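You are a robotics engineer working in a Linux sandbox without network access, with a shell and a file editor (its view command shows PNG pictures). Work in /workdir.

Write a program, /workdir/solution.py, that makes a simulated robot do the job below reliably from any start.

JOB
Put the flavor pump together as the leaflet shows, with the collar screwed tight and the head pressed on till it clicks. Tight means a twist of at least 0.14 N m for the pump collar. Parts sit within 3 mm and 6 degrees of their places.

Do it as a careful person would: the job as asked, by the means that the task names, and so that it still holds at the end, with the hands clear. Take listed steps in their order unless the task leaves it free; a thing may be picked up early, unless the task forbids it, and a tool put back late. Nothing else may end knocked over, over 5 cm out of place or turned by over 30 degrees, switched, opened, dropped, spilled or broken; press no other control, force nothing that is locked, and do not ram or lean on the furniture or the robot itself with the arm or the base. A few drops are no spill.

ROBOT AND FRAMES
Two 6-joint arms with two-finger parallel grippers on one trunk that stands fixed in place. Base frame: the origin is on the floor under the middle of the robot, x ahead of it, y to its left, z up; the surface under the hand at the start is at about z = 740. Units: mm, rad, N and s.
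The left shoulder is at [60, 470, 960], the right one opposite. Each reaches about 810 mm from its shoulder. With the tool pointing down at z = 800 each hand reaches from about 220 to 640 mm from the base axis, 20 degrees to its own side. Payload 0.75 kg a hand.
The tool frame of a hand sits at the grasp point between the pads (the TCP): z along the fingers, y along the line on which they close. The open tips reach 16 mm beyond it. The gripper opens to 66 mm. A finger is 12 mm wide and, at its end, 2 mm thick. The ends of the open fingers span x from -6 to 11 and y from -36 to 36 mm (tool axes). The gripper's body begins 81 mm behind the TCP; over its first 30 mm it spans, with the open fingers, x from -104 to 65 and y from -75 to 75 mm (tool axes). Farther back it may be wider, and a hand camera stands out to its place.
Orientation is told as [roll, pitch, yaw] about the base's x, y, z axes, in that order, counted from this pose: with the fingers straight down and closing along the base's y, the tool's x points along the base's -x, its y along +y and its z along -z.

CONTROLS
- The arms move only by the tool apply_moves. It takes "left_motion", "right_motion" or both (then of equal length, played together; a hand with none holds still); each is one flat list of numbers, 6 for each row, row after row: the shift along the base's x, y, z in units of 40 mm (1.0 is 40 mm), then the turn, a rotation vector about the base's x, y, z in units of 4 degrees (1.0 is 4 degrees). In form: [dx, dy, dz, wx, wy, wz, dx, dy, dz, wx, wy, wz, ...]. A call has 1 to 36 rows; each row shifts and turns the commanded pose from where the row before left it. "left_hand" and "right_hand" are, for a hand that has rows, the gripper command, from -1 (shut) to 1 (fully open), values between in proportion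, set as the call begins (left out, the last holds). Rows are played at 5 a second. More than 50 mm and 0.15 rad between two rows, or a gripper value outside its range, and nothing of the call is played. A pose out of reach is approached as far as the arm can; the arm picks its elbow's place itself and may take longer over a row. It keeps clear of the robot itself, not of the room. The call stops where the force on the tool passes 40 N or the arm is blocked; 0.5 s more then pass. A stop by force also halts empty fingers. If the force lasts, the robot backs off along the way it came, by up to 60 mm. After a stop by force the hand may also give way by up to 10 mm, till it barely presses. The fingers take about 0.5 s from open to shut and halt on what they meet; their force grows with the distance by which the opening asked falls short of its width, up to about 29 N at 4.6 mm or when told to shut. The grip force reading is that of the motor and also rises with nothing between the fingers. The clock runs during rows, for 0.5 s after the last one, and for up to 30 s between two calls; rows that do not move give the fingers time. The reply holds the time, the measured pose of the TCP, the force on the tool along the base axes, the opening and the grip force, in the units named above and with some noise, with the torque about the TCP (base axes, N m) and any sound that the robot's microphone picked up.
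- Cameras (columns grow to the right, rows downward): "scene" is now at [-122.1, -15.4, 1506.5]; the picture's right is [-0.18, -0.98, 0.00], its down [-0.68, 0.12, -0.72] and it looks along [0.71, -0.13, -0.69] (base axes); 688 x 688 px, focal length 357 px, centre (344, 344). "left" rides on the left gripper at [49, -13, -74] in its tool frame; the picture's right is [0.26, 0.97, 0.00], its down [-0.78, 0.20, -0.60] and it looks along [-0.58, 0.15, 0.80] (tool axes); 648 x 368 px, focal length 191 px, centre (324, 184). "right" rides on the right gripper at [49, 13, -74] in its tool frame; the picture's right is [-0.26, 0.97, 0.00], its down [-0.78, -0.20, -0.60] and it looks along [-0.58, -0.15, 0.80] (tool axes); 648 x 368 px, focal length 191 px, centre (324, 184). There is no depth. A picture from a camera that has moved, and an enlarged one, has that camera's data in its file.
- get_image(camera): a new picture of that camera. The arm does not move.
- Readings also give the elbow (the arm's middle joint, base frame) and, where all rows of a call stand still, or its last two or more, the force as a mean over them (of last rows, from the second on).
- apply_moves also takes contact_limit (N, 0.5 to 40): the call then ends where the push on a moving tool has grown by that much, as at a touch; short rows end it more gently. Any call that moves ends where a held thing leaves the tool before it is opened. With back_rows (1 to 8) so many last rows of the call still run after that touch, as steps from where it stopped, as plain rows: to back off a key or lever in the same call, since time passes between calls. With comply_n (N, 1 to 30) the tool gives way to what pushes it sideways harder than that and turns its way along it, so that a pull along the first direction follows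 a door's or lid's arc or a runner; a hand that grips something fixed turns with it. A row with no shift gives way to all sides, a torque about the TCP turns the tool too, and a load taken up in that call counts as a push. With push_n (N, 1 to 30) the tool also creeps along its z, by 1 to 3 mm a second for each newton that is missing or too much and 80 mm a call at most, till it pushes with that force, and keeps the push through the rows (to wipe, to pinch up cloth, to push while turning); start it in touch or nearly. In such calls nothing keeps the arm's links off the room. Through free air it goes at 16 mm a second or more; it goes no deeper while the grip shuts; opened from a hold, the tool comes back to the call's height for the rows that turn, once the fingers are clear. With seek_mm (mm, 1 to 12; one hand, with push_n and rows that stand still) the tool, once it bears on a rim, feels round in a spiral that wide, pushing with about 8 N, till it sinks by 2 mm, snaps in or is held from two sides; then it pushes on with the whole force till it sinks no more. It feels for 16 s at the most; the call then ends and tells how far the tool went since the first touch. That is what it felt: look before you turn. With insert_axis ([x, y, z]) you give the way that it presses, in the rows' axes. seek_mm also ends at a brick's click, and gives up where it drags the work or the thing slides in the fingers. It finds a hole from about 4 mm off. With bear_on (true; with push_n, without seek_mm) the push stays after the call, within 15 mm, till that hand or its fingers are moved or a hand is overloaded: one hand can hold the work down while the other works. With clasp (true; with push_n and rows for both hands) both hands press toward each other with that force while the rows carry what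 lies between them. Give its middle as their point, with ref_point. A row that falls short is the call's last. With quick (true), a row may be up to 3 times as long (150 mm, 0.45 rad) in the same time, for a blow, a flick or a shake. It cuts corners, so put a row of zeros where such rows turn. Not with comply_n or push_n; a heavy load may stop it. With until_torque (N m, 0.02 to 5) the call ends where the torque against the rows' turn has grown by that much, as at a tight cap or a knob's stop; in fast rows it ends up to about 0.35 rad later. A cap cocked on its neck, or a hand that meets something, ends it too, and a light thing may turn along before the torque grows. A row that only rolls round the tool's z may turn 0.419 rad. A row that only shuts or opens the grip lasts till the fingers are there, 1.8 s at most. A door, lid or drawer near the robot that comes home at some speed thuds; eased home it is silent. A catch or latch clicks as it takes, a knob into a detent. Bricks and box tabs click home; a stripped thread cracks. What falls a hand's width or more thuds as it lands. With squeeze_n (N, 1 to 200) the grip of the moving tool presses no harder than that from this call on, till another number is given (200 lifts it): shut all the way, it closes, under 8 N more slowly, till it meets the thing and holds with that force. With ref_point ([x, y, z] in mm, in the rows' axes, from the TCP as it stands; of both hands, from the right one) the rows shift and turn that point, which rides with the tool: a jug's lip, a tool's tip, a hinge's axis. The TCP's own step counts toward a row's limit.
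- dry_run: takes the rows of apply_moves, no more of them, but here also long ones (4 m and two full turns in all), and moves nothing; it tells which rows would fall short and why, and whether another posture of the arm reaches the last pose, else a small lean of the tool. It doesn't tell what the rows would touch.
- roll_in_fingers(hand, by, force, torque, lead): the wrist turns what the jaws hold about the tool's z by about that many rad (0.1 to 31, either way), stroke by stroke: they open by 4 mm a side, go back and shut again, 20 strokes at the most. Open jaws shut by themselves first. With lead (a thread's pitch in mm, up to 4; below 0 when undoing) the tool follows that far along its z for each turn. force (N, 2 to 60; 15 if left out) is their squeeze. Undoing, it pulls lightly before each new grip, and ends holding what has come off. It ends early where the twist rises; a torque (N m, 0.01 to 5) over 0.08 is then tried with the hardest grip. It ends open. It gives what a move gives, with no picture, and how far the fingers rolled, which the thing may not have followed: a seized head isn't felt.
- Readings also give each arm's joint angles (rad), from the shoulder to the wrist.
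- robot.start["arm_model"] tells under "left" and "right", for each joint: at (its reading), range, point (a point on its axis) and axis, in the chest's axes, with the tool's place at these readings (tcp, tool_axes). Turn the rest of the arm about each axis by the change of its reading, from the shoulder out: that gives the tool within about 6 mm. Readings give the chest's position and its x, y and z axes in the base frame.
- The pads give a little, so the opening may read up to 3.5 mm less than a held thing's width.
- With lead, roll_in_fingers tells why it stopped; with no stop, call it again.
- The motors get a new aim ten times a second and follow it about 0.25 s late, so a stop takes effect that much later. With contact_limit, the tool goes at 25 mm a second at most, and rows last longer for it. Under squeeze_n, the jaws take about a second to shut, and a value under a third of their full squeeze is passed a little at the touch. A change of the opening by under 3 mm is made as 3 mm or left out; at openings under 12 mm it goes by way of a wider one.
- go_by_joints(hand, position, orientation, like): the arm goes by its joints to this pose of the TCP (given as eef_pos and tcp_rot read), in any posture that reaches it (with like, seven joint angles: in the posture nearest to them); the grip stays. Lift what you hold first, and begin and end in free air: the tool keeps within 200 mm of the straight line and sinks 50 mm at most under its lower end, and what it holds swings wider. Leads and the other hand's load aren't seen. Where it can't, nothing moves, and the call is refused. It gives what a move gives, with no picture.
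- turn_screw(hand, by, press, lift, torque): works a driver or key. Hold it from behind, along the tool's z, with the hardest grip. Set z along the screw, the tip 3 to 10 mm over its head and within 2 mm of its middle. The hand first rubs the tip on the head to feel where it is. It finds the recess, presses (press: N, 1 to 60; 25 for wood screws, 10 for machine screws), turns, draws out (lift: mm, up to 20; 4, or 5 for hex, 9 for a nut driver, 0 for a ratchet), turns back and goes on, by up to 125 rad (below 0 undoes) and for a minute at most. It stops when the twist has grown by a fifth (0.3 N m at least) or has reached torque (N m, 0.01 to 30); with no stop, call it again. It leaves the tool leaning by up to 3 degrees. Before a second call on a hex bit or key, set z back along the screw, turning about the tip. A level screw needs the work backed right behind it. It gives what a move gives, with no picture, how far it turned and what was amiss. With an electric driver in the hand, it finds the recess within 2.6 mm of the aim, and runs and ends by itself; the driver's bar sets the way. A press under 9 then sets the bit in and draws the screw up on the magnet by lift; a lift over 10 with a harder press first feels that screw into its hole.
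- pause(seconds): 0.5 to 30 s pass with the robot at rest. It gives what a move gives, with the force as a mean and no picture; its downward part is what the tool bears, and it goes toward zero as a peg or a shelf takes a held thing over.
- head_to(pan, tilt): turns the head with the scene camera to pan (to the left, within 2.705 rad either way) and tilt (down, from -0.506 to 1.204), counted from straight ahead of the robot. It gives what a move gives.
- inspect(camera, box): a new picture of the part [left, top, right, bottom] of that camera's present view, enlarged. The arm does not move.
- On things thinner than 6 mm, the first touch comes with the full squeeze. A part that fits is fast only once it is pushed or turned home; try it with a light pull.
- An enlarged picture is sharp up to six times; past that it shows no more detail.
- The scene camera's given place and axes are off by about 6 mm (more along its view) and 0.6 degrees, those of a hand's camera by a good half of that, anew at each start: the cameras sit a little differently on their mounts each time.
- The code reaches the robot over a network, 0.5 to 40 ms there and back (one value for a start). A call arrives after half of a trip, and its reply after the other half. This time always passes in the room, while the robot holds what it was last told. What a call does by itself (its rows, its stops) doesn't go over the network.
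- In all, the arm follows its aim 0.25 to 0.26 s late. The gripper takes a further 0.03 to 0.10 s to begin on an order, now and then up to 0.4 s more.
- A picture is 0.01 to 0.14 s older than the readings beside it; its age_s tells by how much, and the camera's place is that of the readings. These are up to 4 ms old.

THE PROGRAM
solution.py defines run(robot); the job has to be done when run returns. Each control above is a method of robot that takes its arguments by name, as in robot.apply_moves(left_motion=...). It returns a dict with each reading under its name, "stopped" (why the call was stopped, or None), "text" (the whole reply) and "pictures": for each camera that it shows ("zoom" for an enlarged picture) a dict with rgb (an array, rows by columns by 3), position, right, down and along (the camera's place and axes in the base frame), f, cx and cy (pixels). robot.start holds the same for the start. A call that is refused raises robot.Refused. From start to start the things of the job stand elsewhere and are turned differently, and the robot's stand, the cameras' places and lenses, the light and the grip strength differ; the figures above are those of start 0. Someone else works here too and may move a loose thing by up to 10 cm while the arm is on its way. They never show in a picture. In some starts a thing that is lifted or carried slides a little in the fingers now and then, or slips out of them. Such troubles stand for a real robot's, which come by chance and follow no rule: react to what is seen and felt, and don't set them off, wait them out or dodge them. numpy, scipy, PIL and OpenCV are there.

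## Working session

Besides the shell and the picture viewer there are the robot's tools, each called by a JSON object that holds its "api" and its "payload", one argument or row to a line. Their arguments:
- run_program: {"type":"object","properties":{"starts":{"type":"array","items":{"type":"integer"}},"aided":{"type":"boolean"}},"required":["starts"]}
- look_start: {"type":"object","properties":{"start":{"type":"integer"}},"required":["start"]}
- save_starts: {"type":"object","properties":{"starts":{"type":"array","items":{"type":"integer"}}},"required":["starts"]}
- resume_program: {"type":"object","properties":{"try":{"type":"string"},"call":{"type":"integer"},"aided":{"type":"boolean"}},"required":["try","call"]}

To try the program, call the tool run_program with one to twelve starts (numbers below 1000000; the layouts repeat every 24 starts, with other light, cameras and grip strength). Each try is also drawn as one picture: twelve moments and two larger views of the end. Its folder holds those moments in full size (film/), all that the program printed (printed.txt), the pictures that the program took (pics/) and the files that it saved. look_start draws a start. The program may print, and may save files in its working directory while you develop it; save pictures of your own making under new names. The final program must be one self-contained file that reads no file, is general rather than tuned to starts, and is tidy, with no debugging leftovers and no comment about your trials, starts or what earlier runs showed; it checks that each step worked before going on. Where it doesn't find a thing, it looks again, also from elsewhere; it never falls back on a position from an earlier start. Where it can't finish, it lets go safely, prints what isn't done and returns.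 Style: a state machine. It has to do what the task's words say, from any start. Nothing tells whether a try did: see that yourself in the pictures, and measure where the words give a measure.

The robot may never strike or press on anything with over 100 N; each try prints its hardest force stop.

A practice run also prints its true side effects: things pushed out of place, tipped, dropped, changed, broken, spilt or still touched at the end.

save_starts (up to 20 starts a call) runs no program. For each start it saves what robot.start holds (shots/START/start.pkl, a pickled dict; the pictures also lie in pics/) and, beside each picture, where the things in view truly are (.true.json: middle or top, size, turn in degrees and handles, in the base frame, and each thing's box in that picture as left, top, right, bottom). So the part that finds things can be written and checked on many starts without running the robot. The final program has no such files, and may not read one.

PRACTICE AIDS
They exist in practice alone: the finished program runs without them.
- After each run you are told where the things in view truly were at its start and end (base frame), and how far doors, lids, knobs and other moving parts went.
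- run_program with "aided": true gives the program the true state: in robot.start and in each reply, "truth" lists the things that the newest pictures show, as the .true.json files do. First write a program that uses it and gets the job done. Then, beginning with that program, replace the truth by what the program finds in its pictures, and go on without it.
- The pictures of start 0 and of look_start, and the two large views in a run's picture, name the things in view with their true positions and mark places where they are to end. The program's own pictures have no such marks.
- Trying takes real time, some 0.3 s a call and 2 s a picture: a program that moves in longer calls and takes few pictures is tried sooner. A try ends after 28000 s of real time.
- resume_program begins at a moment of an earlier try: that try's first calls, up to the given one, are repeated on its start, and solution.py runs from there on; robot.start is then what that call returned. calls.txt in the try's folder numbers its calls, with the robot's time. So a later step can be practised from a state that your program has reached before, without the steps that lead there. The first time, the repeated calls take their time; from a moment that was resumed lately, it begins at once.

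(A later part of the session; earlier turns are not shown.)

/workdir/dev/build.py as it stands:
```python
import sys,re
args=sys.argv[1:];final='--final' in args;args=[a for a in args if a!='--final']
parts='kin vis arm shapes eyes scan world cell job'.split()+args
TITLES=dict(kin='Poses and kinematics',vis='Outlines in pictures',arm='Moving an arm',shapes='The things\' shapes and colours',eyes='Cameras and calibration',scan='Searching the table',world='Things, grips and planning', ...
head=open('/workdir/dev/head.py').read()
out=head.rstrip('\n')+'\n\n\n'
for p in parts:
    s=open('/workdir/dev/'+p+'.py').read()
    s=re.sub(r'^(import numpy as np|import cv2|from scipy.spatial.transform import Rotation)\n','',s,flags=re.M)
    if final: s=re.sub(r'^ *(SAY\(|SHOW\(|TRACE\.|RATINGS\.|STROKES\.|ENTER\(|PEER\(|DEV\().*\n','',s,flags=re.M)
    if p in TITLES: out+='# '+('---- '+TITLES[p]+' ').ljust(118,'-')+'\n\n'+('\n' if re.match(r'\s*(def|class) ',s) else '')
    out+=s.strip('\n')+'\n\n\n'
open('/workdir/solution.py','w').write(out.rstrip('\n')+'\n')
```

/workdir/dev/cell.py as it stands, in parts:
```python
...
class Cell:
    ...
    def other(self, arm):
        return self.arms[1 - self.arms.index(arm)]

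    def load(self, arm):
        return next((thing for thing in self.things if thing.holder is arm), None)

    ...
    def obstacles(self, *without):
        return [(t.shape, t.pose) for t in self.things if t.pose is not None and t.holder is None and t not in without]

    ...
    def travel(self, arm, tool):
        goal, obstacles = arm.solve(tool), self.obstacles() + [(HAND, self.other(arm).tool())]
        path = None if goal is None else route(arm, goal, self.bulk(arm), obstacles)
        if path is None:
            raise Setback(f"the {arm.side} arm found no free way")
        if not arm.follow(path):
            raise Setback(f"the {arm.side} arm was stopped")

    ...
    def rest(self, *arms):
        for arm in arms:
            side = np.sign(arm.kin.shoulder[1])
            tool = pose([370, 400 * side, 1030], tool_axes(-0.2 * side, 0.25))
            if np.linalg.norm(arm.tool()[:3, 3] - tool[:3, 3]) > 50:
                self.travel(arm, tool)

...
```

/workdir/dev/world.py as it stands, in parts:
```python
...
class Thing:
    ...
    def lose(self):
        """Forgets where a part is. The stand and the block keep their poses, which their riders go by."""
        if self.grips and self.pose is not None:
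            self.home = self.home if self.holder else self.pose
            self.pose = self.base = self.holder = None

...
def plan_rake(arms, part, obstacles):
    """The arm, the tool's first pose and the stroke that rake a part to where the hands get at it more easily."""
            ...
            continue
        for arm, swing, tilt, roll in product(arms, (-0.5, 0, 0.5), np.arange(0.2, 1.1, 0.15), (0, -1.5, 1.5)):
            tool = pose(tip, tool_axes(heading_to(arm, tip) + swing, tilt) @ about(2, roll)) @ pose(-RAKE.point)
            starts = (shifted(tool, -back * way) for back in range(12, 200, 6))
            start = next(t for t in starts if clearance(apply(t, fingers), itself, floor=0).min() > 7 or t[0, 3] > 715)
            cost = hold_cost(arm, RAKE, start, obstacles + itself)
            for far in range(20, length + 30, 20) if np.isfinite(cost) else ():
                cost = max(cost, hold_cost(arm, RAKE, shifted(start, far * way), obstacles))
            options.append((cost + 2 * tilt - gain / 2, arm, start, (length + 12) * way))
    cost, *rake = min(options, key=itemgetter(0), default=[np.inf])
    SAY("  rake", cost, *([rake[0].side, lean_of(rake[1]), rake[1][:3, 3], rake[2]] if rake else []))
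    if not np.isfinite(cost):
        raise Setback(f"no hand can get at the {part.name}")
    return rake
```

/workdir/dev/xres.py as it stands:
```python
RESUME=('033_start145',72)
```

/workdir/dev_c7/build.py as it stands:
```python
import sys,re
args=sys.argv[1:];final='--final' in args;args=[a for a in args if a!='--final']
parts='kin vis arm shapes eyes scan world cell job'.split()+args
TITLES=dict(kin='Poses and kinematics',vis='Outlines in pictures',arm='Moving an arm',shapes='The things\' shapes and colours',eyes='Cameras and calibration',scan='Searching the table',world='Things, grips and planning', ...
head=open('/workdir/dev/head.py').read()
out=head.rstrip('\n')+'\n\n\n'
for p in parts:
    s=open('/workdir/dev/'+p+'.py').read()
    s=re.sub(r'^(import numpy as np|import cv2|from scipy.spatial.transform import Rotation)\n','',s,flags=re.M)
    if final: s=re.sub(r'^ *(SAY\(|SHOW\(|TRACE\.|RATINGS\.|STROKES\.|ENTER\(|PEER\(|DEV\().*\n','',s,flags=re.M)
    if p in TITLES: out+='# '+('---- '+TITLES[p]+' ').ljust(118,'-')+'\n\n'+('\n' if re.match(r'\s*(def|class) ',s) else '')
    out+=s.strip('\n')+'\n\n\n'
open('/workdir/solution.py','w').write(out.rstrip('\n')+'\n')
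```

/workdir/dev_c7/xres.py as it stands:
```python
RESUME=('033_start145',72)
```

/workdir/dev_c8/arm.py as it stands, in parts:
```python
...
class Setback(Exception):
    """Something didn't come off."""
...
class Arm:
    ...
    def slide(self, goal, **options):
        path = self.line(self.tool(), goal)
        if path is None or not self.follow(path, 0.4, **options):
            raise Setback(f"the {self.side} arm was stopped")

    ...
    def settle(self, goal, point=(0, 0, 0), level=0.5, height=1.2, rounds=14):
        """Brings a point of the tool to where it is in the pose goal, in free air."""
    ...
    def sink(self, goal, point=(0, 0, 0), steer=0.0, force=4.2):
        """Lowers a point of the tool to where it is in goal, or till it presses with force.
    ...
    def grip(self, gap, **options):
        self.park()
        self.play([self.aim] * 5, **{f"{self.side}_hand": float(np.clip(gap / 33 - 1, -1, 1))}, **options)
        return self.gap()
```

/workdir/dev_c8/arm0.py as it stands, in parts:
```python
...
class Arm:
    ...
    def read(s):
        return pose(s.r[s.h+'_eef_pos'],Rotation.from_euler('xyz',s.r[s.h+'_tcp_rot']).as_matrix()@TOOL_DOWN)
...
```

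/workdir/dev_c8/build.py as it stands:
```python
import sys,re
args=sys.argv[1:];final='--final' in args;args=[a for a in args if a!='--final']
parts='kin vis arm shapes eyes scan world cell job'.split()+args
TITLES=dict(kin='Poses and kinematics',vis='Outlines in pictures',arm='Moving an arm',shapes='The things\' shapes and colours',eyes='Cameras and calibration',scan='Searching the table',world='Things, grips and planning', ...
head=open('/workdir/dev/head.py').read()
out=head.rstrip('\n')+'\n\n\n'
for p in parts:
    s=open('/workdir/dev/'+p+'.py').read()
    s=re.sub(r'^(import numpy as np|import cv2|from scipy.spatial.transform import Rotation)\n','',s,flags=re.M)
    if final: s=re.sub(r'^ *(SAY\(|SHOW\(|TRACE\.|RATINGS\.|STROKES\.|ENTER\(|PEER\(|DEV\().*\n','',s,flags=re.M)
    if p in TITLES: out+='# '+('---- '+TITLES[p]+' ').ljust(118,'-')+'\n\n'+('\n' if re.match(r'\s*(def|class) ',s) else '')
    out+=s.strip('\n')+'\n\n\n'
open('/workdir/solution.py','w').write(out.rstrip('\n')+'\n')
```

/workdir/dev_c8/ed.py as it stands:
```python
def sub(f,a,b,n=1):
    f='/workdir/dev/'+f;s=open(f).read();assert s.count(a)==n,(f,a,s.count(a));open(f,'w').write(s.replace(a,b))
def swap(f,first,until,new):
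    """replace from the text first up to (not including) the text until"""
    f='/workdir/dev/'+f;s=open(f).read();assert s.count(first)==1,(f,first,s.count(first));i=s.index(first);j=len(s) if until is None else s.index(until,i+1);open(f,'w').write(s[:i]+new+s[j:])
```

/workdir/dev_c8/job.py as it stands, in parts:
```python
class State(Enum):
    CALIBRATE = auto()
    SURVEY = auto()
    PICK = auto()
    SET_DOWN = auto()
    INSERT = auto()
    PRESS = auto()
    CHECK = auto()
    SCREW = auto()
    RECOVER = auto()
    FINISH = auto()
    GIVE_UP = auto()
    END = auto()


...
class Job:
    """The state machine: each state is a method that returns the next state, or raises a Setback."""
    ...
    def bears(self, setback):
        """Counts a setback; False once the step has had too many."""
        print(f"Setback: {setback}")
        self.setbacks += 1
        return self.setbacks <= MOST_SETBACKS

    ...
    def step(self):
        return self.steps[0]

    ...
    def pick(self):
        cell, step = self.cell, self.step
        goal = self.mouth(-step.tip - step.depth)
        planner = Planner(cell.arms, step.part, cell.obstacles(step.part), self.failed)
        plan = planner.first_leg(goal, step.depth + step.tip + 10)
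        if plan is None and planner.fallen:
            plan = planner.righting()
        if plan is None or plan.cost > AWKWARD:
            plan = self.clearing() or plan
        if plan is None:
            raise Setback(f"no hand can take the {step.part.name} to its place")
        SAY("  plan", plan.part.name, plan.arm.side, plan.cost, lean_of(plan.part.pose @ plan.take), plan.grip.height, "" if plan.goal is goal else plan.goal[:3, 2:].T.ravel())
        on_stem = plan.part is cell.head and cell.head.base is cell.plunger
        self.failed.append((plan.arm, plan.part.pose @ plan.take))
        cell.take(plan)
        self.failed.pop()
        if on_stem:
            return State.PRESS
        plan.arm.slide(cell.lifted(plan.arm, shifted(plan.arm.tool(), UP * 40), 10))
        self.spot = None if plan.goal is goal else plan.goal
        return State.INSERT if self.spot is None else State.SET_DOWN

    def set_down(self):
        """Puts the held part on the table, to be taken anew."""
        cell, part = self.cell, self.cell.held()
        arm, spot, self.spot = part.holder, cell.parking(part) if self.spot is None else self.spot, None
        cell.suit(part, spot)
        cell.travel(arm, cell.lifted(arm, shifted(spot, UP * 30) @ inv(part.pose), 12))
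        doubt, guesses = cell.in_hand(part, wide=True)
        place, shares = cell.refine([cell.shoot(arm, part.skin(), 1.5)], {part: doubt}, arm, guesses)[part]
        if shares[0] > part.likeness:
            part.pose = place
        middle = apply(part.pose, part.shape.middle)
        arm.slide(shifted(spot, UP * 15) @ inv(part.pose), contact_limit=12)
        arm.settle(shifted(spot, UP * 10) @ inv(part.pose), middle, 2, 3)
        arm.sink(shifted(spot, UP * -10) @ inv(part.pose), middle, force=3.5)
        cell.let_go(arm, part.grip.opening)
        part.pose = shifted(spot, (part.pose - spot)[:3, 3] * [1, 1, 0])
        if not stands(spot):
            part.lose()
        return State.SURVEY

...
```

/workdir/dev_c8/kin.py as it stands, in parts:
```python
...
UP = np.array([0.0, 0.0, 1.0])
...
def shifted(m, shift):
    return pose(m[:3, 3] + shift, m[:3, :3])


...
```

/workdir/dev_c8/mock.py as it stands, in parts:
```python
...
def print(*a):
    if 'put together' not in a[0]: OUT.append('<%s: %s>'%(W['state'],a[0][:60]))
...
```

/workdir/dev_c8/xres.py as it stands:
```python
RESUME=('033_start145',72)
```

```bash
cd /workdir/dev; cat > /tmp/e4.py <<'EOF'
exec(open('/workdir/dev/ed.py').read())
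sub('job.py','''    PICK = auto()
''','''    PICK = auto()
    RAKE = auto()
''')
sub('job.py','''        if plan is None:
            raise Setback(f"no hand can take the {step.part.name} to its place")
''','''        if plan is None and step.part.base is None and self.bears(f"no grip reaches the {step.part.name}"):
            return State.RAKE
        if plan is None:
            raise Setback(f"no hand can take the {step.part.name} to its place")
''')
sub('job.py','''    def set_down(self):''','''    def rake(self):
        """Pushes a part that no grip reaches over the table, with the fingers shut; it is then looked for anew."""
        cell, part = self.cell, self.step.part
        arm, start, stroke = plan_rake(cell.arms, part, cell.obstacles(part))
        cell.rest(cell.other(arm))
        arm.grip(0)
        cell.travel(arm, shifted(start, UP * 50))
        arm.settle(shifted(start, UP * 40), RAKE.point, 1.5, 4)
        if arm.sink(start, RAKE.point, force=3.5) > 8:
            raise Setback(f"the fingers didn't get down behind the {part.name}")
        part.pose = shifted(part.pose, stroke * 0.85)
        arm.slide(shifted(start, stroke), contact_limit=12)
        arm.slide(shifted(start, stroke * 0.85))
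        arm.slide(shifted(start, stroke * 0.85 + UP * 60))
        part.lose()
        return State.SURVEY

    def set_down(self):''')
EOF
python3 /tmp/e4.py; grep -n "PICK" ../runs/039_start225/say.txt | head -3; echo "RESUME=('040_start224',138)" > xres.py; python3 build.py xdev xres; cat > xstop.py <<'EOF'
_chk=Job.check
def _once(self):
    n=len(self.steps);s=_chk(self)
    return State.END if len(self.steps)<n or s is State.SCREW else s
Job.check=_once
EOF
python3 build.py xdev xstop xres; tail -3 ../runs/040_start224/calls.txt; sed -n 136,140p ../runs/040_start224/calls.txt | cut -c1-150
```

```text
4:PICK head call 31 t 69 cpu 11 MB 249
18:PICK head call 81 t 201 cpu 264 MB 258
22:PICK head call 87 t 239 cpu 360 MB 258
158 406.4 s inspect
159 437.1 s go_by_joints
160 437.9 s go_by_joints
136 279.7 s inspect
137 279.8 s inspect
138 279.9 s inspect
139 310.6 s go_by_joints
140 311.4 s go_by_joints
```

{"api": "resume_program", "payload": {
  "try": "040_start224",
  "call": 138,
  "aided": true
}}

```text
start 224: the program ran to its end; ended at 702 s after 184 calls; force stops 0; side effects: none; picture: runs/041_start224/film.png
truly, at the start (base frame, mm): pump stand middle [516.0, -20.0, 755.0], turned -119.0 degrees; square pump jar middle [643.0, 123.0, 792.0], turned -62.0 degrees; pump barrel middle [570.0, -224.0, 801.0], turned -68.0 degrees; return spring middle [589.0, -270.0, 781.0], turned -68.0 degrees; pump plunger middle [606.0, -312.0, 800.0], turned -68.0 degrees; dose ring middle [374.0, -107.0, 747.0], turned -90.0 degrees; dosing cup middle [518.0, 143.0, 766.0], turned -108.0 degrees; pump collar middle [547.0, 243.0, 757.0], turned -75.0 degrees; pump head middle [371.0, -303.0, 754.0], turned 10.0 degrees; drying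 block middle [596.0, -289.0, 757.0], turned -68.0 degrees
truly, at the end (base frame, mm): pump stand middle [516.0, -20.0, 755.0], turned -120.0 degrees; square pump jar middle [553.0, -41.0, 800.0], turned 151.0 degrees; pump barrel middle [570.0, -224.0, 801.0], turned -68.0 degrees; return spring middle [589.0, -270.0, 781.0], turned -68.0 degrees; pump plunger middle [606.0, -312.0, 800.0], turned -68.0 degrees; dose ring middle [374.0, -107.0, 747.0], turned -90.0 degrees; dosing cup middle [463.0, 120.0, 766.0], turned -108.0 degrees; pump collar middle [547.0, 243.0, 757.0], turned -75.0 degrees; pump head middle [371.0, -303.0, 754.0], turned 10.0 degrees; drying block middle [596.0, -289.0, 757.0], turned -68.0 degrees; flavor pump leaflet middle [814.0, -161.0, 873.0], turned -88.0 degrees; hub cap middle [468.0, 445.0, 748.0], turned -90.0 degrees
Setback: no grip reaches the jar
```

```bash
cd /workdir; grep -v "^    " runs/041_start224/say.txt | cut -c1-150 | head -40; cd dev; echo "RESUME=('040_start241',601)" > xres.py; python3 build.py xdev xstop xres
```

```text
RECOVER jar call 138 t 279 cpu 0 MB 160
SURVEY jar call 140 t 281 cpu 0 MB 161
PICK jar call 143 t 281 cpu 1 MB 220
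!! Setback: no grip reaches the jar
RAKE jar call 143 t 281 cpu 41 MB 220
  rake 3.84 left 37.24 [670.13 172.02 776.3 ] [-53.56 -19.5    0.  ]
SURVEY jar call 164 t 346 cpu 41 MB 220
  made out 7 jar [572.  90. 760.] [576.75 123.1  766.45] [(71, 89, 79, 88), (36, 90, -100, 0)]
   truth jar [577.0, 123.0, 768.0] [740.0, 796.0] 80.0 90 @ 178
  made out 8 jar [576.75 123.1  766.45] [576.16 121.51 767.7 ] [(223, 89, 80, 0)]
   truth jar [577.0, 123.0, 768.0] [740.0, 796.0] 80.0 90 @ 188
PICK jar call 188 t 435 cpu 92 MB 248
  plan jar left 14.91 44.62 55 [ -0.    -1.     0.   330.   292.5  768.04]
  gripped [ 0.57  0.1  -0.26] 55.5
SET_DOWN jar call 206 t 488 cpu 127 MB 248
SURVEY jar call 220 t 512 cpu 128 MB 248
  made out 12 jar [332. 255. 760.] [328.67 244.22 768.52] [(81, 90, -89, 89), (33, 89, 90, 1)]
   truth jar [330.0, 245.0, 768.0] [740.0, 796.0] -90.0 90 @ 233
  made out 13 jar [328.67 244.22 768.52] [329.7  244.   767.39] [(198, 89, -90, 0)]
   truth jar [330.0, 245.0, 768.0] [740.0, 796.0] -90.0 90 @ 243
PICK jar call 243 t 580 cpu 164 MB 254
  plan jar left 7.12 39.03 55 
  gripped [-0.59  0.61 -0.5 ] 55.5
INSERT jar call 274 t 640 cpu 165 MB 254
  sunk 20.59 [-0.92  0.25] 4.37 55.5
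CHECK jar call 316 t 693 cpu 169 MB 254
  seated [ 0.2  -0.38  0.87] [-0.05 -0.11  0.74]
```

{"api": "resume_program", "payload": {
  "try": "040_start241",
  "call": 601,
  "aided": true
}}

```text
start 241: the program ran to its end; ended at 1390 s after 198 calls; force stops 0; side effects: none; picture: runs/042_start241/film.png
truly, at the start (base frame, mm): pump stand middle [500.0, -46.0, 755.0], turned -112.0 degrees; square pump jar middle [580.0, 109.0, 792.0], turned -79.0 degrees; pump barrel middle [572.0, -201.0, 801.0], turned -59.0 degrees; return spring middle [598.0, -244.0, 781.0], turned -59.0 degrees; pump plunger middle [621.0, -282.0, 800.0], turned -59.0 degrees; dose ring middle [347.0, -132.0, 747.0], turned -117.0 degrees; dosing cup middle [490.0, 105.0, 766.0], turned -90.0 degrees; pump collar middle [547.0, 199.0, 757.0], turned -126.0 degrees; pump head middle [419.0, -275.0, 754.0], turned 6.0 degrees; drying block middle [608.0, -261.0, 757.0], turned -59.0 degrees
truly, at the end (base frame, mm): pump stand middle [500.0, -46.0, 755.0], turned -112.0 degrees; square pump jar middle [539.0, -62.0, 800.0], turned -112.0 degrees; pump barrel middle [538.0, -62.0, 814.0], turned -95.0 degrees; pump plunger middle [538.0, -62.0, 886.0], turned -66.0 degrees; dose ring middle [347.0, -132.0, 747.0], turned -117.0 degrees; dosing cup middle [490.0, 105.0, 766.0], turned -90.0 degrees; pump collar middle [539.0, -62.0, 863.0], turned -53.0 degrees; pump head middle [419.0, -275.0, 754.0], turned 6.0 degrees; drying block middle [604.0, -263.0, 757.0], turned -59.0 degrees; flavor pump leaflet middle [801.0, -59.0, 873.0], turned -91.0 degrees
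Setback: no grip reaches the collar
```

```bash
cd /workdir; grep -v "^    " runs/042_start241/say.txt | cut -c1-150 | head -40; python3 - <<'EOF'
import pickle,numpy as np
np.set_printoptions(precision=1,suppress=True,linewidth=160)
L=pickle.load(open('/workdir/runs/041_start224/log.pkl','rb'))
for p in L['plays']:
    if 143<p['n']<=164: print(p['n'],p['rows'],p['tool'][:3,3],p['force'],round(p['push'],1),p['gap'])
EOF
```

```text
RECOVER collar call 601 t 979 cpu 1 MB 193
SURVEY collar call 603 t 980 cpu 1 MB 194
PICK collar call 607 t 988 cpu 2 MB 221
!! Setback: no grip reaches the collar
RAKE collar call 607 t 988 cpu 40 MB 221
  rake 13.39 left 28.65 [480.75  34.18 777.52] [92.  0.  0.]
SURVEY collar call 629 t 1053 cpu 43 MB 221
  made out 55 collar [611.  23. 760.] [593.71  25.28 763.82] [(178, 90, 149, 1), (151, 89, -30, 0)]
   truth collar [596.0, 22.0, 762.0] [734.0, 789.0] -121.0 90 @ 643
  made out 56 collar [593.71  25.28 763.82] [593.61  25.23 764.09] [(248, 90, 149, 0), (206, 89, -30, 0)]
   truth collar [596.0, 22.0, 762.0] [734.0, 789.0] -121.0 90 @ 652
PICK collar call 652 t 1117 cpu 67 MB 252
  plan collar left 10.63 40.22 22 [  0.5    0.87   0.   321.5  -14.72 762.17]
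  gripped [ 0.55 -1.53  2.68] 42.3
SET_DOWN collar call 685 t 1183 cpu 106 MB 252
SURVEY collar call 699 t 1205 cpu 107 MB 252
  made out 60 collar [335.   2. 760.] [330.82  -0.91 765.1 ] [(138, 89, 59, 89), (114, 90, -120, 89)]
   truth collar [333.0, -3.0, 763.0] [734.0, 791.0] 150.0 90 @ 714
  made out 61 collar [330.82  -0.91 765.1 ] [331.75  -1.76 763.77] [(201, 88, 59, 0), (172, 90, -120, 89)]
   truth collar [333.0, -3.0, 763.0] [734.0, 791.0] 150.0 90 @ 725
PICK collar call 725 t 1275 cpu 127 MB 254
  plan collar left 8.98 28.69 17 
  gripped [ 0.19  0.7  -1.41] 43.0
INSERT collar call 747 t 1322 cpu 128 MB 254
  sunk 45.77 [-0.31  2.35] 5.89 43.0
CHECK collar call 793 t 1380 cpu 131 MB 254
  seated [0.74 0.04 0.93] [-0.23 -0.03  0.  ]
144 5 [ 370.   399.7 1028.1] [0.4, -0.3, 0.9] 0.7 0.0
146 37 [667.8 174.3 821.4] [-4.6, 1.6, 1.8] 0.7 0.0
147 2 [670.4 172.1 817.6] [-6.2, 2.4, 1.4] -0.1 0.0
148 2 [671.  171.8 816.4] [-3.9, 1.6, 1.5] 0.5 0.0
149 2 [671.1 172.2 812.6] [-3.4, 1.7, 0.8] -0.1 0.0
150 2 [671.4 171.8 810.4] [-4.0, 1.9, 1.5] 0.4 0.0
151 2 [671.9 171.6 809. ] [-0.6, 0.7, 1.9] 1.5 0.0
152 2 [672.6 171.5 806.6] [-0.3, 0.5, 2.2] 1.9 0.0
153 2 [671.2 171.9 802.8] [0.7, 0.5, 2.0] 2.0 0.0
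154 2 [670.4 172.1 798.9] [-3.9, 2.9, 0.9] -0.1 0.0
155 2 [670.4 172.  794.6] [-6.0, 3.0, 1.5] -0.0 0.0
156 2 [669.7 172.5 790.8] [-4.6, 2.9, 1.4] -0.1 0.0
157 2 [669.4 172.4 787.9] [-4.9, 2.2, 2.0] 0.5 0.0
158 2 [669.4 172.4 785.5] [-5.6, 1.6, 1.6] -0.0 0.0
159 2 [669.5 172.6 781.8] [-3.8, 1.7, 1.5] 0.3 0.0
160 2 [669.5 172.5 779.1] [-4.4, 2.4, 1.2] -0.3 0.0
161 2 [669.7 172.4 776.4] [-5.9, 1.9, 1.4] -0.4 0.0
162 18 [622.2 160.3 778.7] [5.6, -2.2, 0.8] 2.2 0.0
163 5 [624.8 158.3 777.4] [-4.4, 3.1, 3.0] 1.5 0.0
164 9 [622.5 157.3 830.5] [-0.3, 0.1, -3.1] -3.0 0.0
```

```bash
cd /workdir/dev; python3 - <<'EOF'
exec(open('/workdir/dev/ed.py').read())
sub('world.py','(length + 12) * way))','(length + 22) * way))')
sub('job.py','stroke * 0.85','stroke * 0.8',3)
EOF
sed -i "1s/.*/SERIES=['jar']*3+['collar','cup','dose ring','plunger','ball'];RNG=[None];MOST_SETBACKS=4/" xdrop3.py; python3 build.py xdev xdrop3
```

```text
(no output)
```

{"api": "run_program", "payload": {
  "starts": [226,227,228,229,242,243,245,247,248,249],
  "aided": true
}}

```text
start 226: the program ran to its end; ended at 2189 s after 1094 calls; force stops 0; side effects: none; picture: runs/043_start226/film.png
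truly, at the start (base frame, mm): pump stand middle [477.0, -46.0, 755.0], turned -91.0 degrees; square pump jar middle [641.0, 66.0, 792.0], turned -74.0 degrees; pump barrel middle [673.0, -198.0, 801.0], turned -118.0 degrees; return spring middle [649.0, -242.0, 781.0], turned -118.0 degrees; pump plunger middle [629.0, -282.0, 800.0], turned -118.0 degrees; dose ring middle [523.0, -166.0, 747.0], turned -71.0 degrees; dosing cup middle [445.0, 143.0, 766.0], turned -93.0 degrees; pump collar middle [503.0, 236.0, 757.0], turned -114.0 degrees; pump head middle [358.0, -240.0, 754.0], turned -40.0 degrees; drying block middle [640.0, -260.0, 757.0], turned -118.0 degrees
truly, at the end (base frame, mm): pump stand middle [477.0, -46.0, 755.0], turned -91.0 degrees; square pump jar middle [533.0, 101.0, 792.0], turned 4.0 degrees; pump barrel middle [672.0, -199.0, 801.0], turned -117.0 degrees; valve ball middle [346.0, 1.0, 746.0], turned -122.0 degrees; return spring middle [649.0, -243.0, 781.0], turned -118.0 degrees; pump plunger middle [346.0, 58.0, 777.0], turned 115.0 degrees; dose ring middle [336.0, -120.0, 750.0], turned -119.0 degrees; dosing cup middle [346.0, -64.0, 766.0], turned -135.0 degrees; pump collar middle [466.0, -180.0, 757.0], turned -105.0 degrees; pump head middle [358.0, -240.0, 754.0], turned -40.0 degrees; hub cap middle [468.0, 445.0, 748.0], turned -90.0 degrees; wing nut middle [463.0, 515.0, 750.0], turned -20.0 degrees; crank grip middle [543.0, 460.0, 760.0], turned -90.0 degrees; wing nut middle [463.0, 590.0, 750.0], turned -70.0 degrees; churn crank middle [545.0, 562.0, 754.0], turned -85.0 degrees; churn bridge middle [628.0, 515.0, 746.0], turned -93.0 degrees
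recovered jar 1 0
recovered jar 1 0
recovered collar 1 0
recovered cup 2 1
recovered dose ring 179 0
recovered plunger 1 0
recovered ball 158 0

start 227: the program ran to its end; ended at 2092 s after 1035 calls; force stops 0; side effects: none; picture: runs/043_start227/film.png
truly, at the start (base frame, mm): pump stand middle [563.0, -48.0, 755.0], turned -66.0 degrees; square pump jar middle [669.0, 111.0, 792.0], turned -50.0 degrees; pump barrel middle [568.0, -197.0, 801.0], turned -59.0 degrees; return spring middle [594.0, -240.0, 781.0], turned -59.0 degrees; pump plunger middle [617.0, -279.0, 800.0], turned -59.0 degrees; dose ring middle [397.0, -82.0, 747.0], turned -123.0 degrees; dosing cup middle [482.0, 180.0, 766.0], turned -68.0 degrees; pump collar middle [661.0, 208.0, 757.0], turned -76.0 degrees; pump head middle [424.0, -331.0, 754.0], turned -15.0 degrees; churn tub middle [513.0, 750.0, 828.0], turned -90.0 degrees; wing nut middle [463.0, 590.0, 750.0], turned -70.0 degrees; wing nut middle [463.0, 515.0, 750.0], turned -20.0 degrees; churn crank middle [545.0, 562.0, 754.0], turned -85.0 degrees; can lid middle [483.0, 920.0, 751.0], turned -90.0 degrees; hub cap middle [468.0, 445.0, 748.0], turned -90.0 degrees; crank grip middle [543.0, 460.0, 760.0], turned -90.0 degrees
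truly, at the end (base frame, mm): pump stand middle [563.0, -48.0, 755.0], turned -66.0 degrees; square pump jar middle [333.0, 123.0, 792.0], turned 180.0 degrees; pump barrel middle [574.0, -193.0, 801.0], turned -51.0 degrees; return spring middle [598.0, -237.0, 781.0], turned -59.0 degrees; pump plunger middle [452.0, 61.0, 777.0], turned 150.0 degrees; dose ring middle [334.0, 4.0, 747.0], turned -57.0 degrees; dosing cup middle [451.0, 180.0, 766.0], turned 40.0 degrees; pump collar middle [393.0, -55.0, 757.0], turned 168.0 degrees; pump head middle [424.0, -331.0, 754.0], turned -15.0 degrees; hub cap middle [468.0, 445.0, 748.0], turned -90.0 degrees; wing nut middle [463.0, 515.0, 750.0], turned -20.0 degrees; crank grip middle [543.0, 460.0, 760.0], turned -90.0 degrees; wing nut middle [463.0, 590.0, 750.0], turned -70.0 degrees; churn crank middle [545.0, 562.0, 754.0], turned -85.0 degrees; drying block middle [607.0, -254.0, 757.0], turned -62.0 degrees; churn bridge middle [628.0, 515.0, 746.0], turned -93.0 degrees
recovered jar 1 0
recovered jar 0 0
recovered collar 1 0
recovered cup 2 0
recovered dose ring 0 0
recovered plunger 1 2
FAILED ball

start 228: the program ran to its end; ended at 4832 s after 1866 calls; force stops 0; side effects: none; picture: runs/043_start228/film.png
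truly, at the start (base frame, mm): pump stand middle [483.0, -82.0, 755.0], turned -94.0 degrees; square pump jar middle [576.0, 109.0, 792.0], turned -97.0 degrees; pump barrel middle [624.0, -226.0, 801.0], turned -82.0 degrees; return spring middle [631.0, -275.0, 781.0], turned -82.0 degrees; pump plunger middle [638.0, -320.0, 800.0], turned -82.0 degrees; dose ring middle [554.0, -212.0, 747.0], turned -82.0 degrees; dosing cup middle [452.0, 121.0, 766.0], turned -121.0 degrees; pump collar middle [539.0, 216.0, 757.0], turned -69.0 degrees; pump head middle [398.0, -260.0, 754.0], turned 17.0 degrees; drying block middle [634.0, -295.0, 757.0], turned -82.0 degrees
truly, at the end (base frame, mm): pump stand middle [483.0, -82.0, 755.0], turned -94.0 degrees; square pump jar middle [404.0, 63.0, 792.0], turned 89.0 degrees; pump barrel middle [624.0, -226.0, 801.0], turned -83.0 degrees; return spring middle [630.0, -276.0, 781.0], turned -83.0 degrees; pump plunger middle [403.0, -177.0, 777.0], turned 25.0 degrees; dose ring middle [344.0, 63.0, 747.0], turned -111.0 degrees; dosing cup middle [742.0, 255.0, 761.0], turned -67.0 degrees; pump collar middle [335.0, -241.0, 763.0], turned 120.0 degrees; pump head middle [240.0, -311.0, 754.0], turned 106.0 degrees; hub cap middle [468.0, 445.0, 748.0], turned -90.0 degrees; wing nut middle [463.0, 515.0, 750.0], turned -20.0 degrees; crank grip middle [543.0, 460.0, 760.0], turned -90.0 degrees; wing nut middle [463.0, 590.0, 750.0], turned -70.0 degrees; churn crank middle [545.0, 562.0, 754.0], turned -85.0 degrees; drying block middle [633.0, -295.0, 757.0], turned -83.0 degrees; churn bridge middle [628.0, 515.0, 746.0], turned -93.0 degrees
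recovered jar 1 0
recovered jar 2 0
recovered collar 0 0
FAILED cup
recovered dose ring 0 0
recovered plunger 1 0
FAILED ball

start 229: the program ran to its end; ended at 4144 s after 1635 calls; force stops 0; side effects: none; picture: runs/043_start229/film.png
truly, at the start (base frame, mm): pump stand middle [498.0, -54.0, 755.0], turned -96.0 degrees; square pump jar middle [621.0, 117.0, 792.0], turned -62.0 degrees; pump barrel middle [586.0, -230.0, 801.0], turned -98.0 degrees; return spring middle [579.0, -280.0, 781.0], turned -98.0 degrees; pump plunger middle [572.0, -324.0, 800.0], turned -98.0 degrees; dose ring middle [485.0, -196.0, 747.0], turned -120.0 degrees; dosing cup middle [540.0, 123.0, 766.0], turned -102.0 degrees; pump collar middle [543.0, 253.0, 757.0], turned -121.0 degrees; pump head middle [464.0, -288.0, 754.0], turned -20.0 degrees; drying block middle [576.0, -299.0, 757.0], turned -98.0 degrees
truly, at the end (base frame, mm): pump stand middle [498.0, -54.0, 755.0], turned -96.0 degrees; square pump jar middle [341.0, 63.0, 792.0], turned -90.0 degrees; pump barrel middle [586.0, -230.0, 801.0], turned -98.0 degrees; return spring middle [579.0, -280.0, 781.0], turned -96.0 degrees; pump plunger middle [343.0, 3.0, 777.0], turned -70.0 degrees; dose ring middle [331.0, -238.0, 750.0], turned 120.0 degrees; dosing cup middle [462.0, 59.0, 766.0], turned -104.0 degrees; pump collar middle [194.0, 255.0, 762.0], turned 178.0 degrees; pump head middle [449.0, -322.0, 754.0], turned -32.0 degrees; hub cap middle [468.0, 445.0, 748.0], turned -90.0 degrees; wing nut middle [463.0, 515.0, 750.0], turned -20.0 degrees; crank grip middle [543.0, 460.0, 760.0], turned -90.0 degrees; wing nut middle [463.0, 590.0, 750.0], turned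 -70.0 degrees; drying block middle [576.0, -299.0, 757.0], turned -98.0 degrees; churn crank middle [545.0, 562.0, 754.0], turned -85.0 degrees; churn bridge middle [628.0, 515.0, 746.0], turned -93.0 degrees
recovered jar 0 0
recovered jar 0 0
FAILED collar
recovered cup 0 0
recovered dose ring 0 0
recovered plunger 1 0
FAILED ball

start 242: the program ran to its end; ended at 2823 s after 1256 calls; force stops 1, the hardest at 51 N; side effects: none; picture: runs/043_start242/film.png
truly, at the start (base frame, mm): pump stand middle [526.0, -78.0, 755.0], turned -77.0 degrees; square pump jar middle [647.0, 117.0, 792.0], turned -85.0 degrees; pump barrel middle [608.0, -201.0, 801.0], turned -93.0 degrees; return spring middle [605.0, -251.0, 781.0], turned -93.0 degrees; pump plunger middle [602.0, -296.0, 800.0], turned -93.0 degrees; dose ring middle [366.0, -107.0, 747.0], turned -75.0 degrees; dosing cup middle [393.0, 70.0, 766.0], turned -63.0 degrees; pump collar middle [471.0, 123.0, 757.0], turned -104.0 degrees; pump head middle [482.0, -353.0, 754.0], turned -4.0 degrees; drying block middle [604.0, -271.0, 757.0], turned -93.0 degrees
truly, at the end (base frame, mm): pump stand middle [526.0, -78.0, 755.0], turned -77.0 degrees; square pump jar middle [341.0, 4.0, 792.0], turned -177.0 degrees; pump barrel middle [656.0, -203.0, 801.0], turned -89.0 degrees; valve ball middle [461.0, -176.0, 746.0], turned 2.0 degrees; return spring middle [639.0, -249.0, 781.0], turned -102.0 degrees; pump plunger middle [695.0, -294.0, 747.0], turned 18.0 degrees; dose ring middle [379.0, -144.0, 750.0], turned -138.0 degrees; dosing cup middle [460.0, 64.0, 766.0], turned 116.0 degrees; pump collar middle [374.0, -209.0, 757.0], turned 129.0 degrees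; pump head middle [482.0, -353.0, 754.0], turned -4.0 degrees; drying block middle [630.0, -268.0, 757.0], turned -112.0 degrees; hub cap middle [468.0, 445.0, 748.0], turned -90.0 degrees; wing nut middle [463.0, 515.0, 750.0], turned -20.0 degrees; crank grip middle [543.0, 460.0, 760.0], turned -90.0 degrees; wing nut middle [463.0, 590.0, 750.0], turned -70.0 degrees; flavor pump leaflet middle [827.0, -132.0, 873.0], turned -90.0 degrees
recovered jar 1 0
recovered jar 1 1
recovered collar 1 0
recovered cup 1 0
recovered dose ring 90 0
FAILED plunger
recovered ball 2 0

start 243: the program ran to its end; ended at 2567 s after 1119 calls; force stops 0; side effects: none; picture: runs/043_start243/film.png
truly, at the start (base frame, mm): pump stand middle [530.0, -44.0, 755.0], turned -124.0 degrees; square pump jar middle [638.0, 116.0, 792.0], turned -91.0 degrees; pump barrel middle [617.0, -198.0, 801.0], turned -103.0 degrees; valve ball middle [586.0, -334.0, 776.0], turned -103.0 degrees; return spring middle [606.0, -247.0, 781.0], turned -103.0 degrees; pump plunger middle [596.0, -291.0, 800.0], turned -103.0 degrees; dose ring middle [493.0, -231.0, 747.0], turned -59.0 degrees; dosing cup middle [469.0, 156.0, 766.0], turned -65.0 degrees; pump collar middle [562.0, 195.0, 757.0], turned -80.0 degrees; pump head middle [365.0, -222.0, 754.0], turned -17.0 degrees; drying block middle [601.0, -266.0, 757.0], turned -103.0 degrees; flavor pump leaflet middle [798.0, -130.0, 873.0], turned -93.0 degrees
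truly, at the end (base frame, mm): pump stand middle [530.0, -44.0, 755.0], turned -124.0 degrees; square pump jar middle [343.0, 62.0, 792.0], turned 92.0 degrees; pump barrel middle [617.0, -198.0, 801.0], turned -103.0 degrees; return spring middle [605.0, -247.0, 781.0], turned -103.0 degrees; pump plunger middle [690.0, -359.0, 747.0], turned -167.0 degrees; dose ring middle [404.0, -236.0, 750.0], turned 30.0 degrees; dosing cup middle [345.0, -60.0, 766.0], turned 175.0 degrees; pump collar middle [463.0, -112.0, 757.0], turned -175.0 degrees; pump head middle [362.0, -221.0, 754.0], turned -15.0 degrees; hub cap middle [468.0, 445.0, 748.0], turned -90.0 degrees; wing nut middle [463.0, 515.0, 750.0], turned -20.0 degrees; crank grip middle [543.0, 460.0, 760.0], turned -90.0 degrees; wing nut middle [463.0, 590.0, 750.0], turned -70.0 degrees; drying block middle [601.0, -266.0, 757.0], turned -103.0 degrees; churn crank middle [545.0, 562.0, 754.0], turned -85.0 degrees; churn bridge middle [628.0, 515.0, 746.0], turned -93.0 degrees
recovered jar 0 1
recovered jar 1 0
recovered collar 1 1
recovered cup 1 0
recovered dose ring 179 0
FAILED plunger
FAILED ball

start 245: the program ran to its end; ended at 2618 s after 1250 calls; force stops 0; side effects: none; picture: runs/043_start245/film.png
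truly, at the start (base frame, mm): pump stand middle [522.0, -63.0, 755.0], turned -65.0 degrees; square pump jar middle [561.0, 102.0, 792.0], turned -85.0 degrees; pump barrel middle [601.0, -198.0, 801.0], turned -106.0 degrees; return spring middle [587.0, -246.0, 781.0], turned -106.0 degrees; pump plunger middle [574.0, -289.0, 800.0], turned -106.0 degrees; dose ring middle [463.0, -180.0, 747.0], turned -127.0 degrees; dosing cup middle [476.0, 189.0, 766.0], turned -64.0 degrees; pump collar middle [508.0, 266.0, 757.0], turned -116.0 degrees; pump head middle [455.0, -277.0, 754.0], turned -33.0 degrees; drying block middle [581.0, -265.0, 757.0], turned -106.0 degrees
truly, at the end (base frame, mm): pump stand middle [522.0, -63.0, 755.0], turned -65.0 degrees; square pump jar middle [342.0, -55.0, 792.0], turned -89.0 degrees; pump barrel middle [607.0, -185.0, 801.0], turned -104.0 degrees; pump plunger middle [403.0, -116.0, 777.0], turned -128.0 degrees; dose ring middle [333.0, -237.0, 750.0], turned -89.0 degrees; dosing cup middle [462.0, 124.0, 766.0], turned 148.0 degrees; pump collar middle [330.0, 244.0, 763.0], turned -119.0 degrees; pump head middle [455.0, -277.0, 754.0], turned -33.0 degrees; hub cap middle [468.0, 445.0, 748.0], turned -90.0 degrees; wing nut middle [463.0, 515.0, 750.0], turned -20.0 degrees; crank grip middle [543.0, 460.0, 760.0], turned -90.0 degrees; wing nut middle [463.0, 590.0, 750.0], turned -70.0 degrees; drying block middle [590.0, -255.0, 757.0], turned -103.0 degrees; churn crank middle [545.0, 562.0, 754.0], turned -85.0 degrees; churn bridge middle [628.0, 515.0, 746.0], turned -93.0 degrees
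recovered jar 1 0
recovered jar 2 0
recovered collar 0 0
recovered cup 1 0
recovered dose ring 179 0
recovered plunger 1 0
FAILED ball

start 247: the program ran to its end; ended at 1846 s after 849 calls; force stops 0; side effects: none; picture: runs/043_start247/film.png
truly, at the start (base frame, mm): pump stand middle [496.0, -33.0, 755.0], turned -96.0 degrees; square pump jar middle [563.0, 94.0, 792.0], turned -94.0 degrees; pump barrel middle [566.0, -229.0, 801.0], turned -71.0 degrees; return spring middle [582.0, -276.0, 781.0], turned -71.0 degrees; pump plunger middle [597.0, -319.0, 800.0], turned -71.0 degrees; dose ring middle [458.0, -163.0, 747.0], turned -130.0 degrees; dosing cup middle [386.0, 81.0, 766.0], turned -83.0 degrees; pump collar middle [474.0, 92.0, 757.0], turned -90.0 degrees; pump head middle [365.0, -308.0, 754.0], turned -22.0 degrees; drying block middle [589.0, -295.0, 757.0], turned -71.0 degrees; flavor pump leaflet middle [766.0, -22.0, 873.0], turned -89.0 degrees
truly, at the end (base frame, mm): pump stand middle [496.0, -33.0, 755.0], turned -96.0 degrees; square pump jar middle [641.0, -76.0, 768.0], turned -93.0 degrees; pump barrel middle [566.0, -228.0, 801.0], turned -70.0 degrees; valve ball middle [457.0, -123.0, 746.0], turned 24.0 degrees; return spring middle [582.0, -277.0, 781.0], turned -72.0 degrees; pump plunger middle [395.0, -185.0, 777.0], turned -33.0 degrees; dose ring middle [326.0, -243.0, 750.0], turned -31.0 degrees; dosing cup middle [336.0, 0.0, 766.0], turned -92.0 degrees; pump collar middle [461.0, 112.0, 757.0], turned -27.0 degrees; pump head middle [365.0, -308.0, 754.0], turned -22.0 degrees; drying block middle [588.0, -295.0, 757.0], turned -72.0 degrees; hub cap middle [468.0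, 445.0, 748.0], turned -90.0 degrees; flavor pump leaflet middle [768.0, -22.0, 873.0], turned -88.0 degrees; wing nut middle [463.0, 515.0, 750.0], turned -20.0 degrees; crank grip middle [543.0, 460.0, 760.0], turned -90.0 degrees; wing nut middle [463.0, 590.0, 750.0], turned -70.0 degrees
recovered jar 1 0
FAILED jar
recovered collar 1 0
recovered cup 0 0
recovered dose ring 179 0
recovered plunger 1 0
recovered ball 22 0

start 248: the program ran to its end; ended at 2518 s after 1179 calls; force stops 0; side effects: none; picture: runs/043_start248/film.png
truly, at the start (base frame, mm): pump stand middle [516.0, -20.0, 755.0], turned -119.0 degrees; square pump jar middle [643.0, 123.0, 792.0], turned -62.0 degrees; pump barrel middle [570.0, -224.0, 801.0], turned -68.0 degrees; return spring middle [589.0, -270.0, 781.0], turned -68.0 degrees; pump plunger middle [606.0, -312.0, 800.0], turned -68.0 degrees; dose ring middle [374.0, -107.0, 747.0], turned -90.0 degrees; dosing cup middle [518.0, 143.0, 766.0], turned -108.0 degrees; pump collar middle [547.0, 243.0, 757.0], turned -75.0 degrees; pump head middle [371.0, -303.0, 754.0], turned 10.0 degrees; drying block middle [596.0, -289.0, 757.0], turned -68.0 degrees; flavor pump leaflet middle [814.0, -161.0, 873.0], turned -88.0 degrees
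truly, at the end (base frame, mm): pump stand middle [516.0, -20.0, 755.0], turned -119.0 degrees; square pump jar middle [342.0, -1.0, 792.0], turned 0.0 degrees; pump barrel middle [570.0, -224.0, 801.0], turned -68.0 degrees; valve ball middle [613.0, -219.0, 746.0], turned -41.0 degrees; return spring middle [588.0, -270.0, 781.0], turned -68.0 degrees; pump plunger middle [341.0, 123.0, 777.0], turned 44.0 degrees; dose ring middle [464.0, -117.0, 747.0], turned 114.0 degrees; dosing cup middle [401.0, 180.0, 766.0], turned -139.0 degrees; pump collar middle [466.0, 130.0, 757.0], turned -72.0 degrees; pump head middle [368.0, -299.0, 754.0], turned 10.0 degrees; hub cap middle [468.0, 445.0, 748.0], turned -90.0 degrees; wing nut middle [463.0, 515.0, 750.0], turned -20.0 degrees; crank grip middle [543.0, 460.0, 760.0], turned -90.0 degrees; wing nut middle [463.0, 590.0, 750.0], turned -70.0 degrees; drying block middle [596.0, -289.0, 757.0], turned -68.0 degrees; churn crank middle [545.0, 562.0, 754.0], turned -85.0 degrees
recovered jar 1 0
recovered jar 1 0
recovered collar 0 1
recovered cup 2 0
recovered dose ring 1 0
recovered plunger 1 0
FAILED ball

start 249: the program ran to its end; ended at 2775 s after 1227 calls; force stops 0; side effects: none; picture: runs/043_start249/film.png
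truly, at the start (base frame, mm): pump stand middle [569.0, -59.0, 755.0], turned -82.0 degrees; square pump jar middle [477.0, 62.0, 792.0], turned -99.0 degrees; pump barrel middle [563.0, -200.0, 801.0], turned -81.0 degrees; return spring middle [570.0, -249.0, 781.0], turned -81.0 degrees; pump plunger middle [577.0, -294.0, 800.0], turned -81.0 degrees; dose ring middle [468.0, -156.0, 747.0], turned -127.0 degrees; dosing cup middle [381.0, 34.0, 766.0], turned -68.0 degrees; pump collar middle [573.0, 93.0, 757.0], turned -125.0 degrees; pump head middle [491.0, -357.0, 754.0], turned 5.0 degrees; drying block middle [573.0, -269.0, 757.0], turned -81.0 degrees
truly, at the end (base frame, mm): pump stand middle [569.0, -59.0, 755.0], turned -82.0 degrees; square pump jar middle [403.0, -64.0, 792.0], turned -91.0 degrees; pump barrel middle [562.0, -200.0, 801.0], turned -83.0 degrees; pump plunger middle [717.0, -287.0, 747.0], turned -176.0 degrees; dose ring middle [347.0, 60.0, 747.0], turned -128.0 degrees; dosing cup middle [404.0, 53.0, 766.0], turned -50.0 degrees; pump collar middle [347.0, 118.0, 757.0], turned 103.0 degrees; pump head middle [475.0, -405.0, 754.0], turned 12.0 degrees; hub cap middle [468.0, 445.0, 748.0], turned -90.0 degrees; wing nut middle [463.0, 515.0, 750.0], turned -20.0 degrees; crank grip middle [543.0, 460.0, 760.0], turned -90.0 degrees; wing nut middle [463.0, 590.0, 750.0], turned -70.0 degrees; drying block middle [574.0, -269.0, 757.0], turned -81.0 degrees; churn crank middle [545.0, 562.0, 754.0], turned -85.0 degrees; churn bridge middle [628.0, 515.0, 746.0], turned -93.0 degrees
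recovered jar 1 0
recovered jar 1 0
recovered collar 2 0
recovered cup 5 0
recovered dose ring 1 0
FAILED plunger
FAILED ball
```

```bash
cd /workdir; cp final_037.py solution.py
for s in 242 247; do echo "== $s"; grep -E "rake|!!|stop|drop|plan" runs/043_start$s/say.txt | cut -c1-125 | sed -n 1,48p; done
```

```text
== 242
  plan jar left 4.5 45.0 100 [  0.   0.   1. 340.   0. 740.]
!! Setback: the jar isn't where it was
  plan jar left 9.32 55.0 100 [  0.   0.   1. 340.   0. 740.]
  plan jar right 1.71 35.0 100 
  drop jar 0.4 [411.34 -21.2  852.58] 57.87
!! Setback: dropped jar
  plan jar right 1.93 34.92 100 
!! recovered jar 1 0
  stop right stopped in row 29 (right hand): the force on the tool passed its limit at 51 N (the readings are from after the 
!! Setback: the right arm was stopped
  drop jar 0.45 [ 476.73 -277.64  948.33] 149.1
!! Setback: dropped jar
  plan jar right 3.14 15.86 55 [   0.87   -0.5     0.    354.53 -213.75  768.06]
  plan jar right 3.53 44.87 55 
  stop right stopped in row 20 (right hand): the held thing left the tool; the commanded pose is now the measured one  [ 531.
!! Setback: the right arm was stopped
  plan jar right 1.73 0.74 55 [   1.      0.      0.    277.5  -240.    768.19]
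  plan jar right 3.07 49.35 55 
!! recovered jar 1 1
  plan collar left 0.26 15.0 22 [  0.   0.   1. 340. 120. 740.]
  plan collar right 6.43 50.0 22 
  drop collar 0.66 [500.18   3.24 920.18] 162.75
!! Setback: dropped collar
  plan collar right 6.51 9.53 17 [   0.5    -0.87    0.    321.5  -105.28  762.13]
  plan collar right 2.65 40.26 22 
!! recovered collar 1 0
  plan cup left 7.59 50.0 40 
  drop cup 0.2 [409.04  51.78 834.66] 67.62
!! Setback: dropped cup
  plan cup left 6.07 35.75 40 
!! recovered cup 1 0
  plan dose ring right 4.26 39.89 8 
  drop dose ring 0.53 [ 448.52 -135.25  855.11] 105.84
!! Setback: dropped dose ring
  plan dose ring right 11.42 20.25 8 
!! recovered dose ring 90 0
  plan plunger right 2.09 40.0 52 
  drop plunger 0.15 [ 614.15 -294.04  870.74] 93.49
!! Setback: dropped plunger
!! Setback: no grip reaches the plunger
  rake inf left 11.46 [ 715.95 -176.35  763.45] [-11.63 -65.98   0.  ]
!! Setback: no hand can get at the plunger
!! Setback: no grip reaches the plunger
  rake inf left 11.46 [ 715.95 -173.01  765.27] [-11.63 -65.98   0.  ]
!! Setback: no hand can get at the plunger
!! Setback: no grip reaches the plunger
!! Setback: no hand can take the plunger to its place
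!! Not done: plunger; ball; ball
== 247
  plan jar left 5.35 50.0 100 
!! Setback: the jar isn't where it was
  plan jar left 4.69 44.94 100 
  drop jar 0.63 [571.3   49.92 837.86] 42.69
!! Setback: dropped jar
  plan jar left 4.27 44.88 55 [   0.    0.    1.  340. -120.  740.]
  plan jar right 2.83 40.0 100 
!! recovered jar 1 0
  drop jar 0.54 [ 562.61 -132.11  864.07] 65.08
!! Setback: dropped jar
!! Setback: no grip reaches the jar
  rake inf left 11.46 [660.25   2.42 778.97] [-11.63 -65.98   0.  ]
!! Setback: no hand can get at the jar
!! Setback: no grip reaches the jar
  rake inf left 11.46 [660.25   2.42 778.97] [-11.63 -65.98   0.  ]
!! Setback: no hand can get at the jar
!! Setback: no grip reaches the jar
!! Setback: no hand can take the jar to its place
!! Not done: jar; collar; cup; dose ring; plunger; ball; ball
!! FAILED jar
  plan collar left 9.39 10.07 22 [  0.   0.   1. 400. 180. 740.]
  plan collar left 7.3 50.0 22 
  drop collar 0.28 [445.68 155.05 792.95] 28.35
!! Setback: dropped collar
  plan collar left 6.75 49.76 22 
!! recovered collar 1 0
  plan cup right 1.79 35.0 40 
  drop cup 0.62 [436.38  15.28 821.83] 55.0
!! Setback: dropped cup
  plan cup right 0.83 30.45 40 
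!! recovered cup 0 0
  plan dose ring right 3.88 39.75 8 
  drop dose ring 0.45 [ 471.83 -120.9   826.81] 77.22
!! Setback: dropped dose ring
  plan dose ring right 3.59 36.13 8 
!! recovered dose ring 179 0
  plan plunger right 2.5 40.0 52 
  drop plunger 0.58 [ 587.37 -166.59  936.78] 159.49
!! Setback: dropped plunger
  plan plunger right 10.69 23.68 50 
!! recovered plunger 1 0
  plan ball right 3.39 15.0 6 
  drop ball 0.35 [ 620.99 -309.73  855.12] 109.56
!! Setback: dropped ball
  plan ball right 2.15 20.0 6 
!! recovered ball 22 0
```

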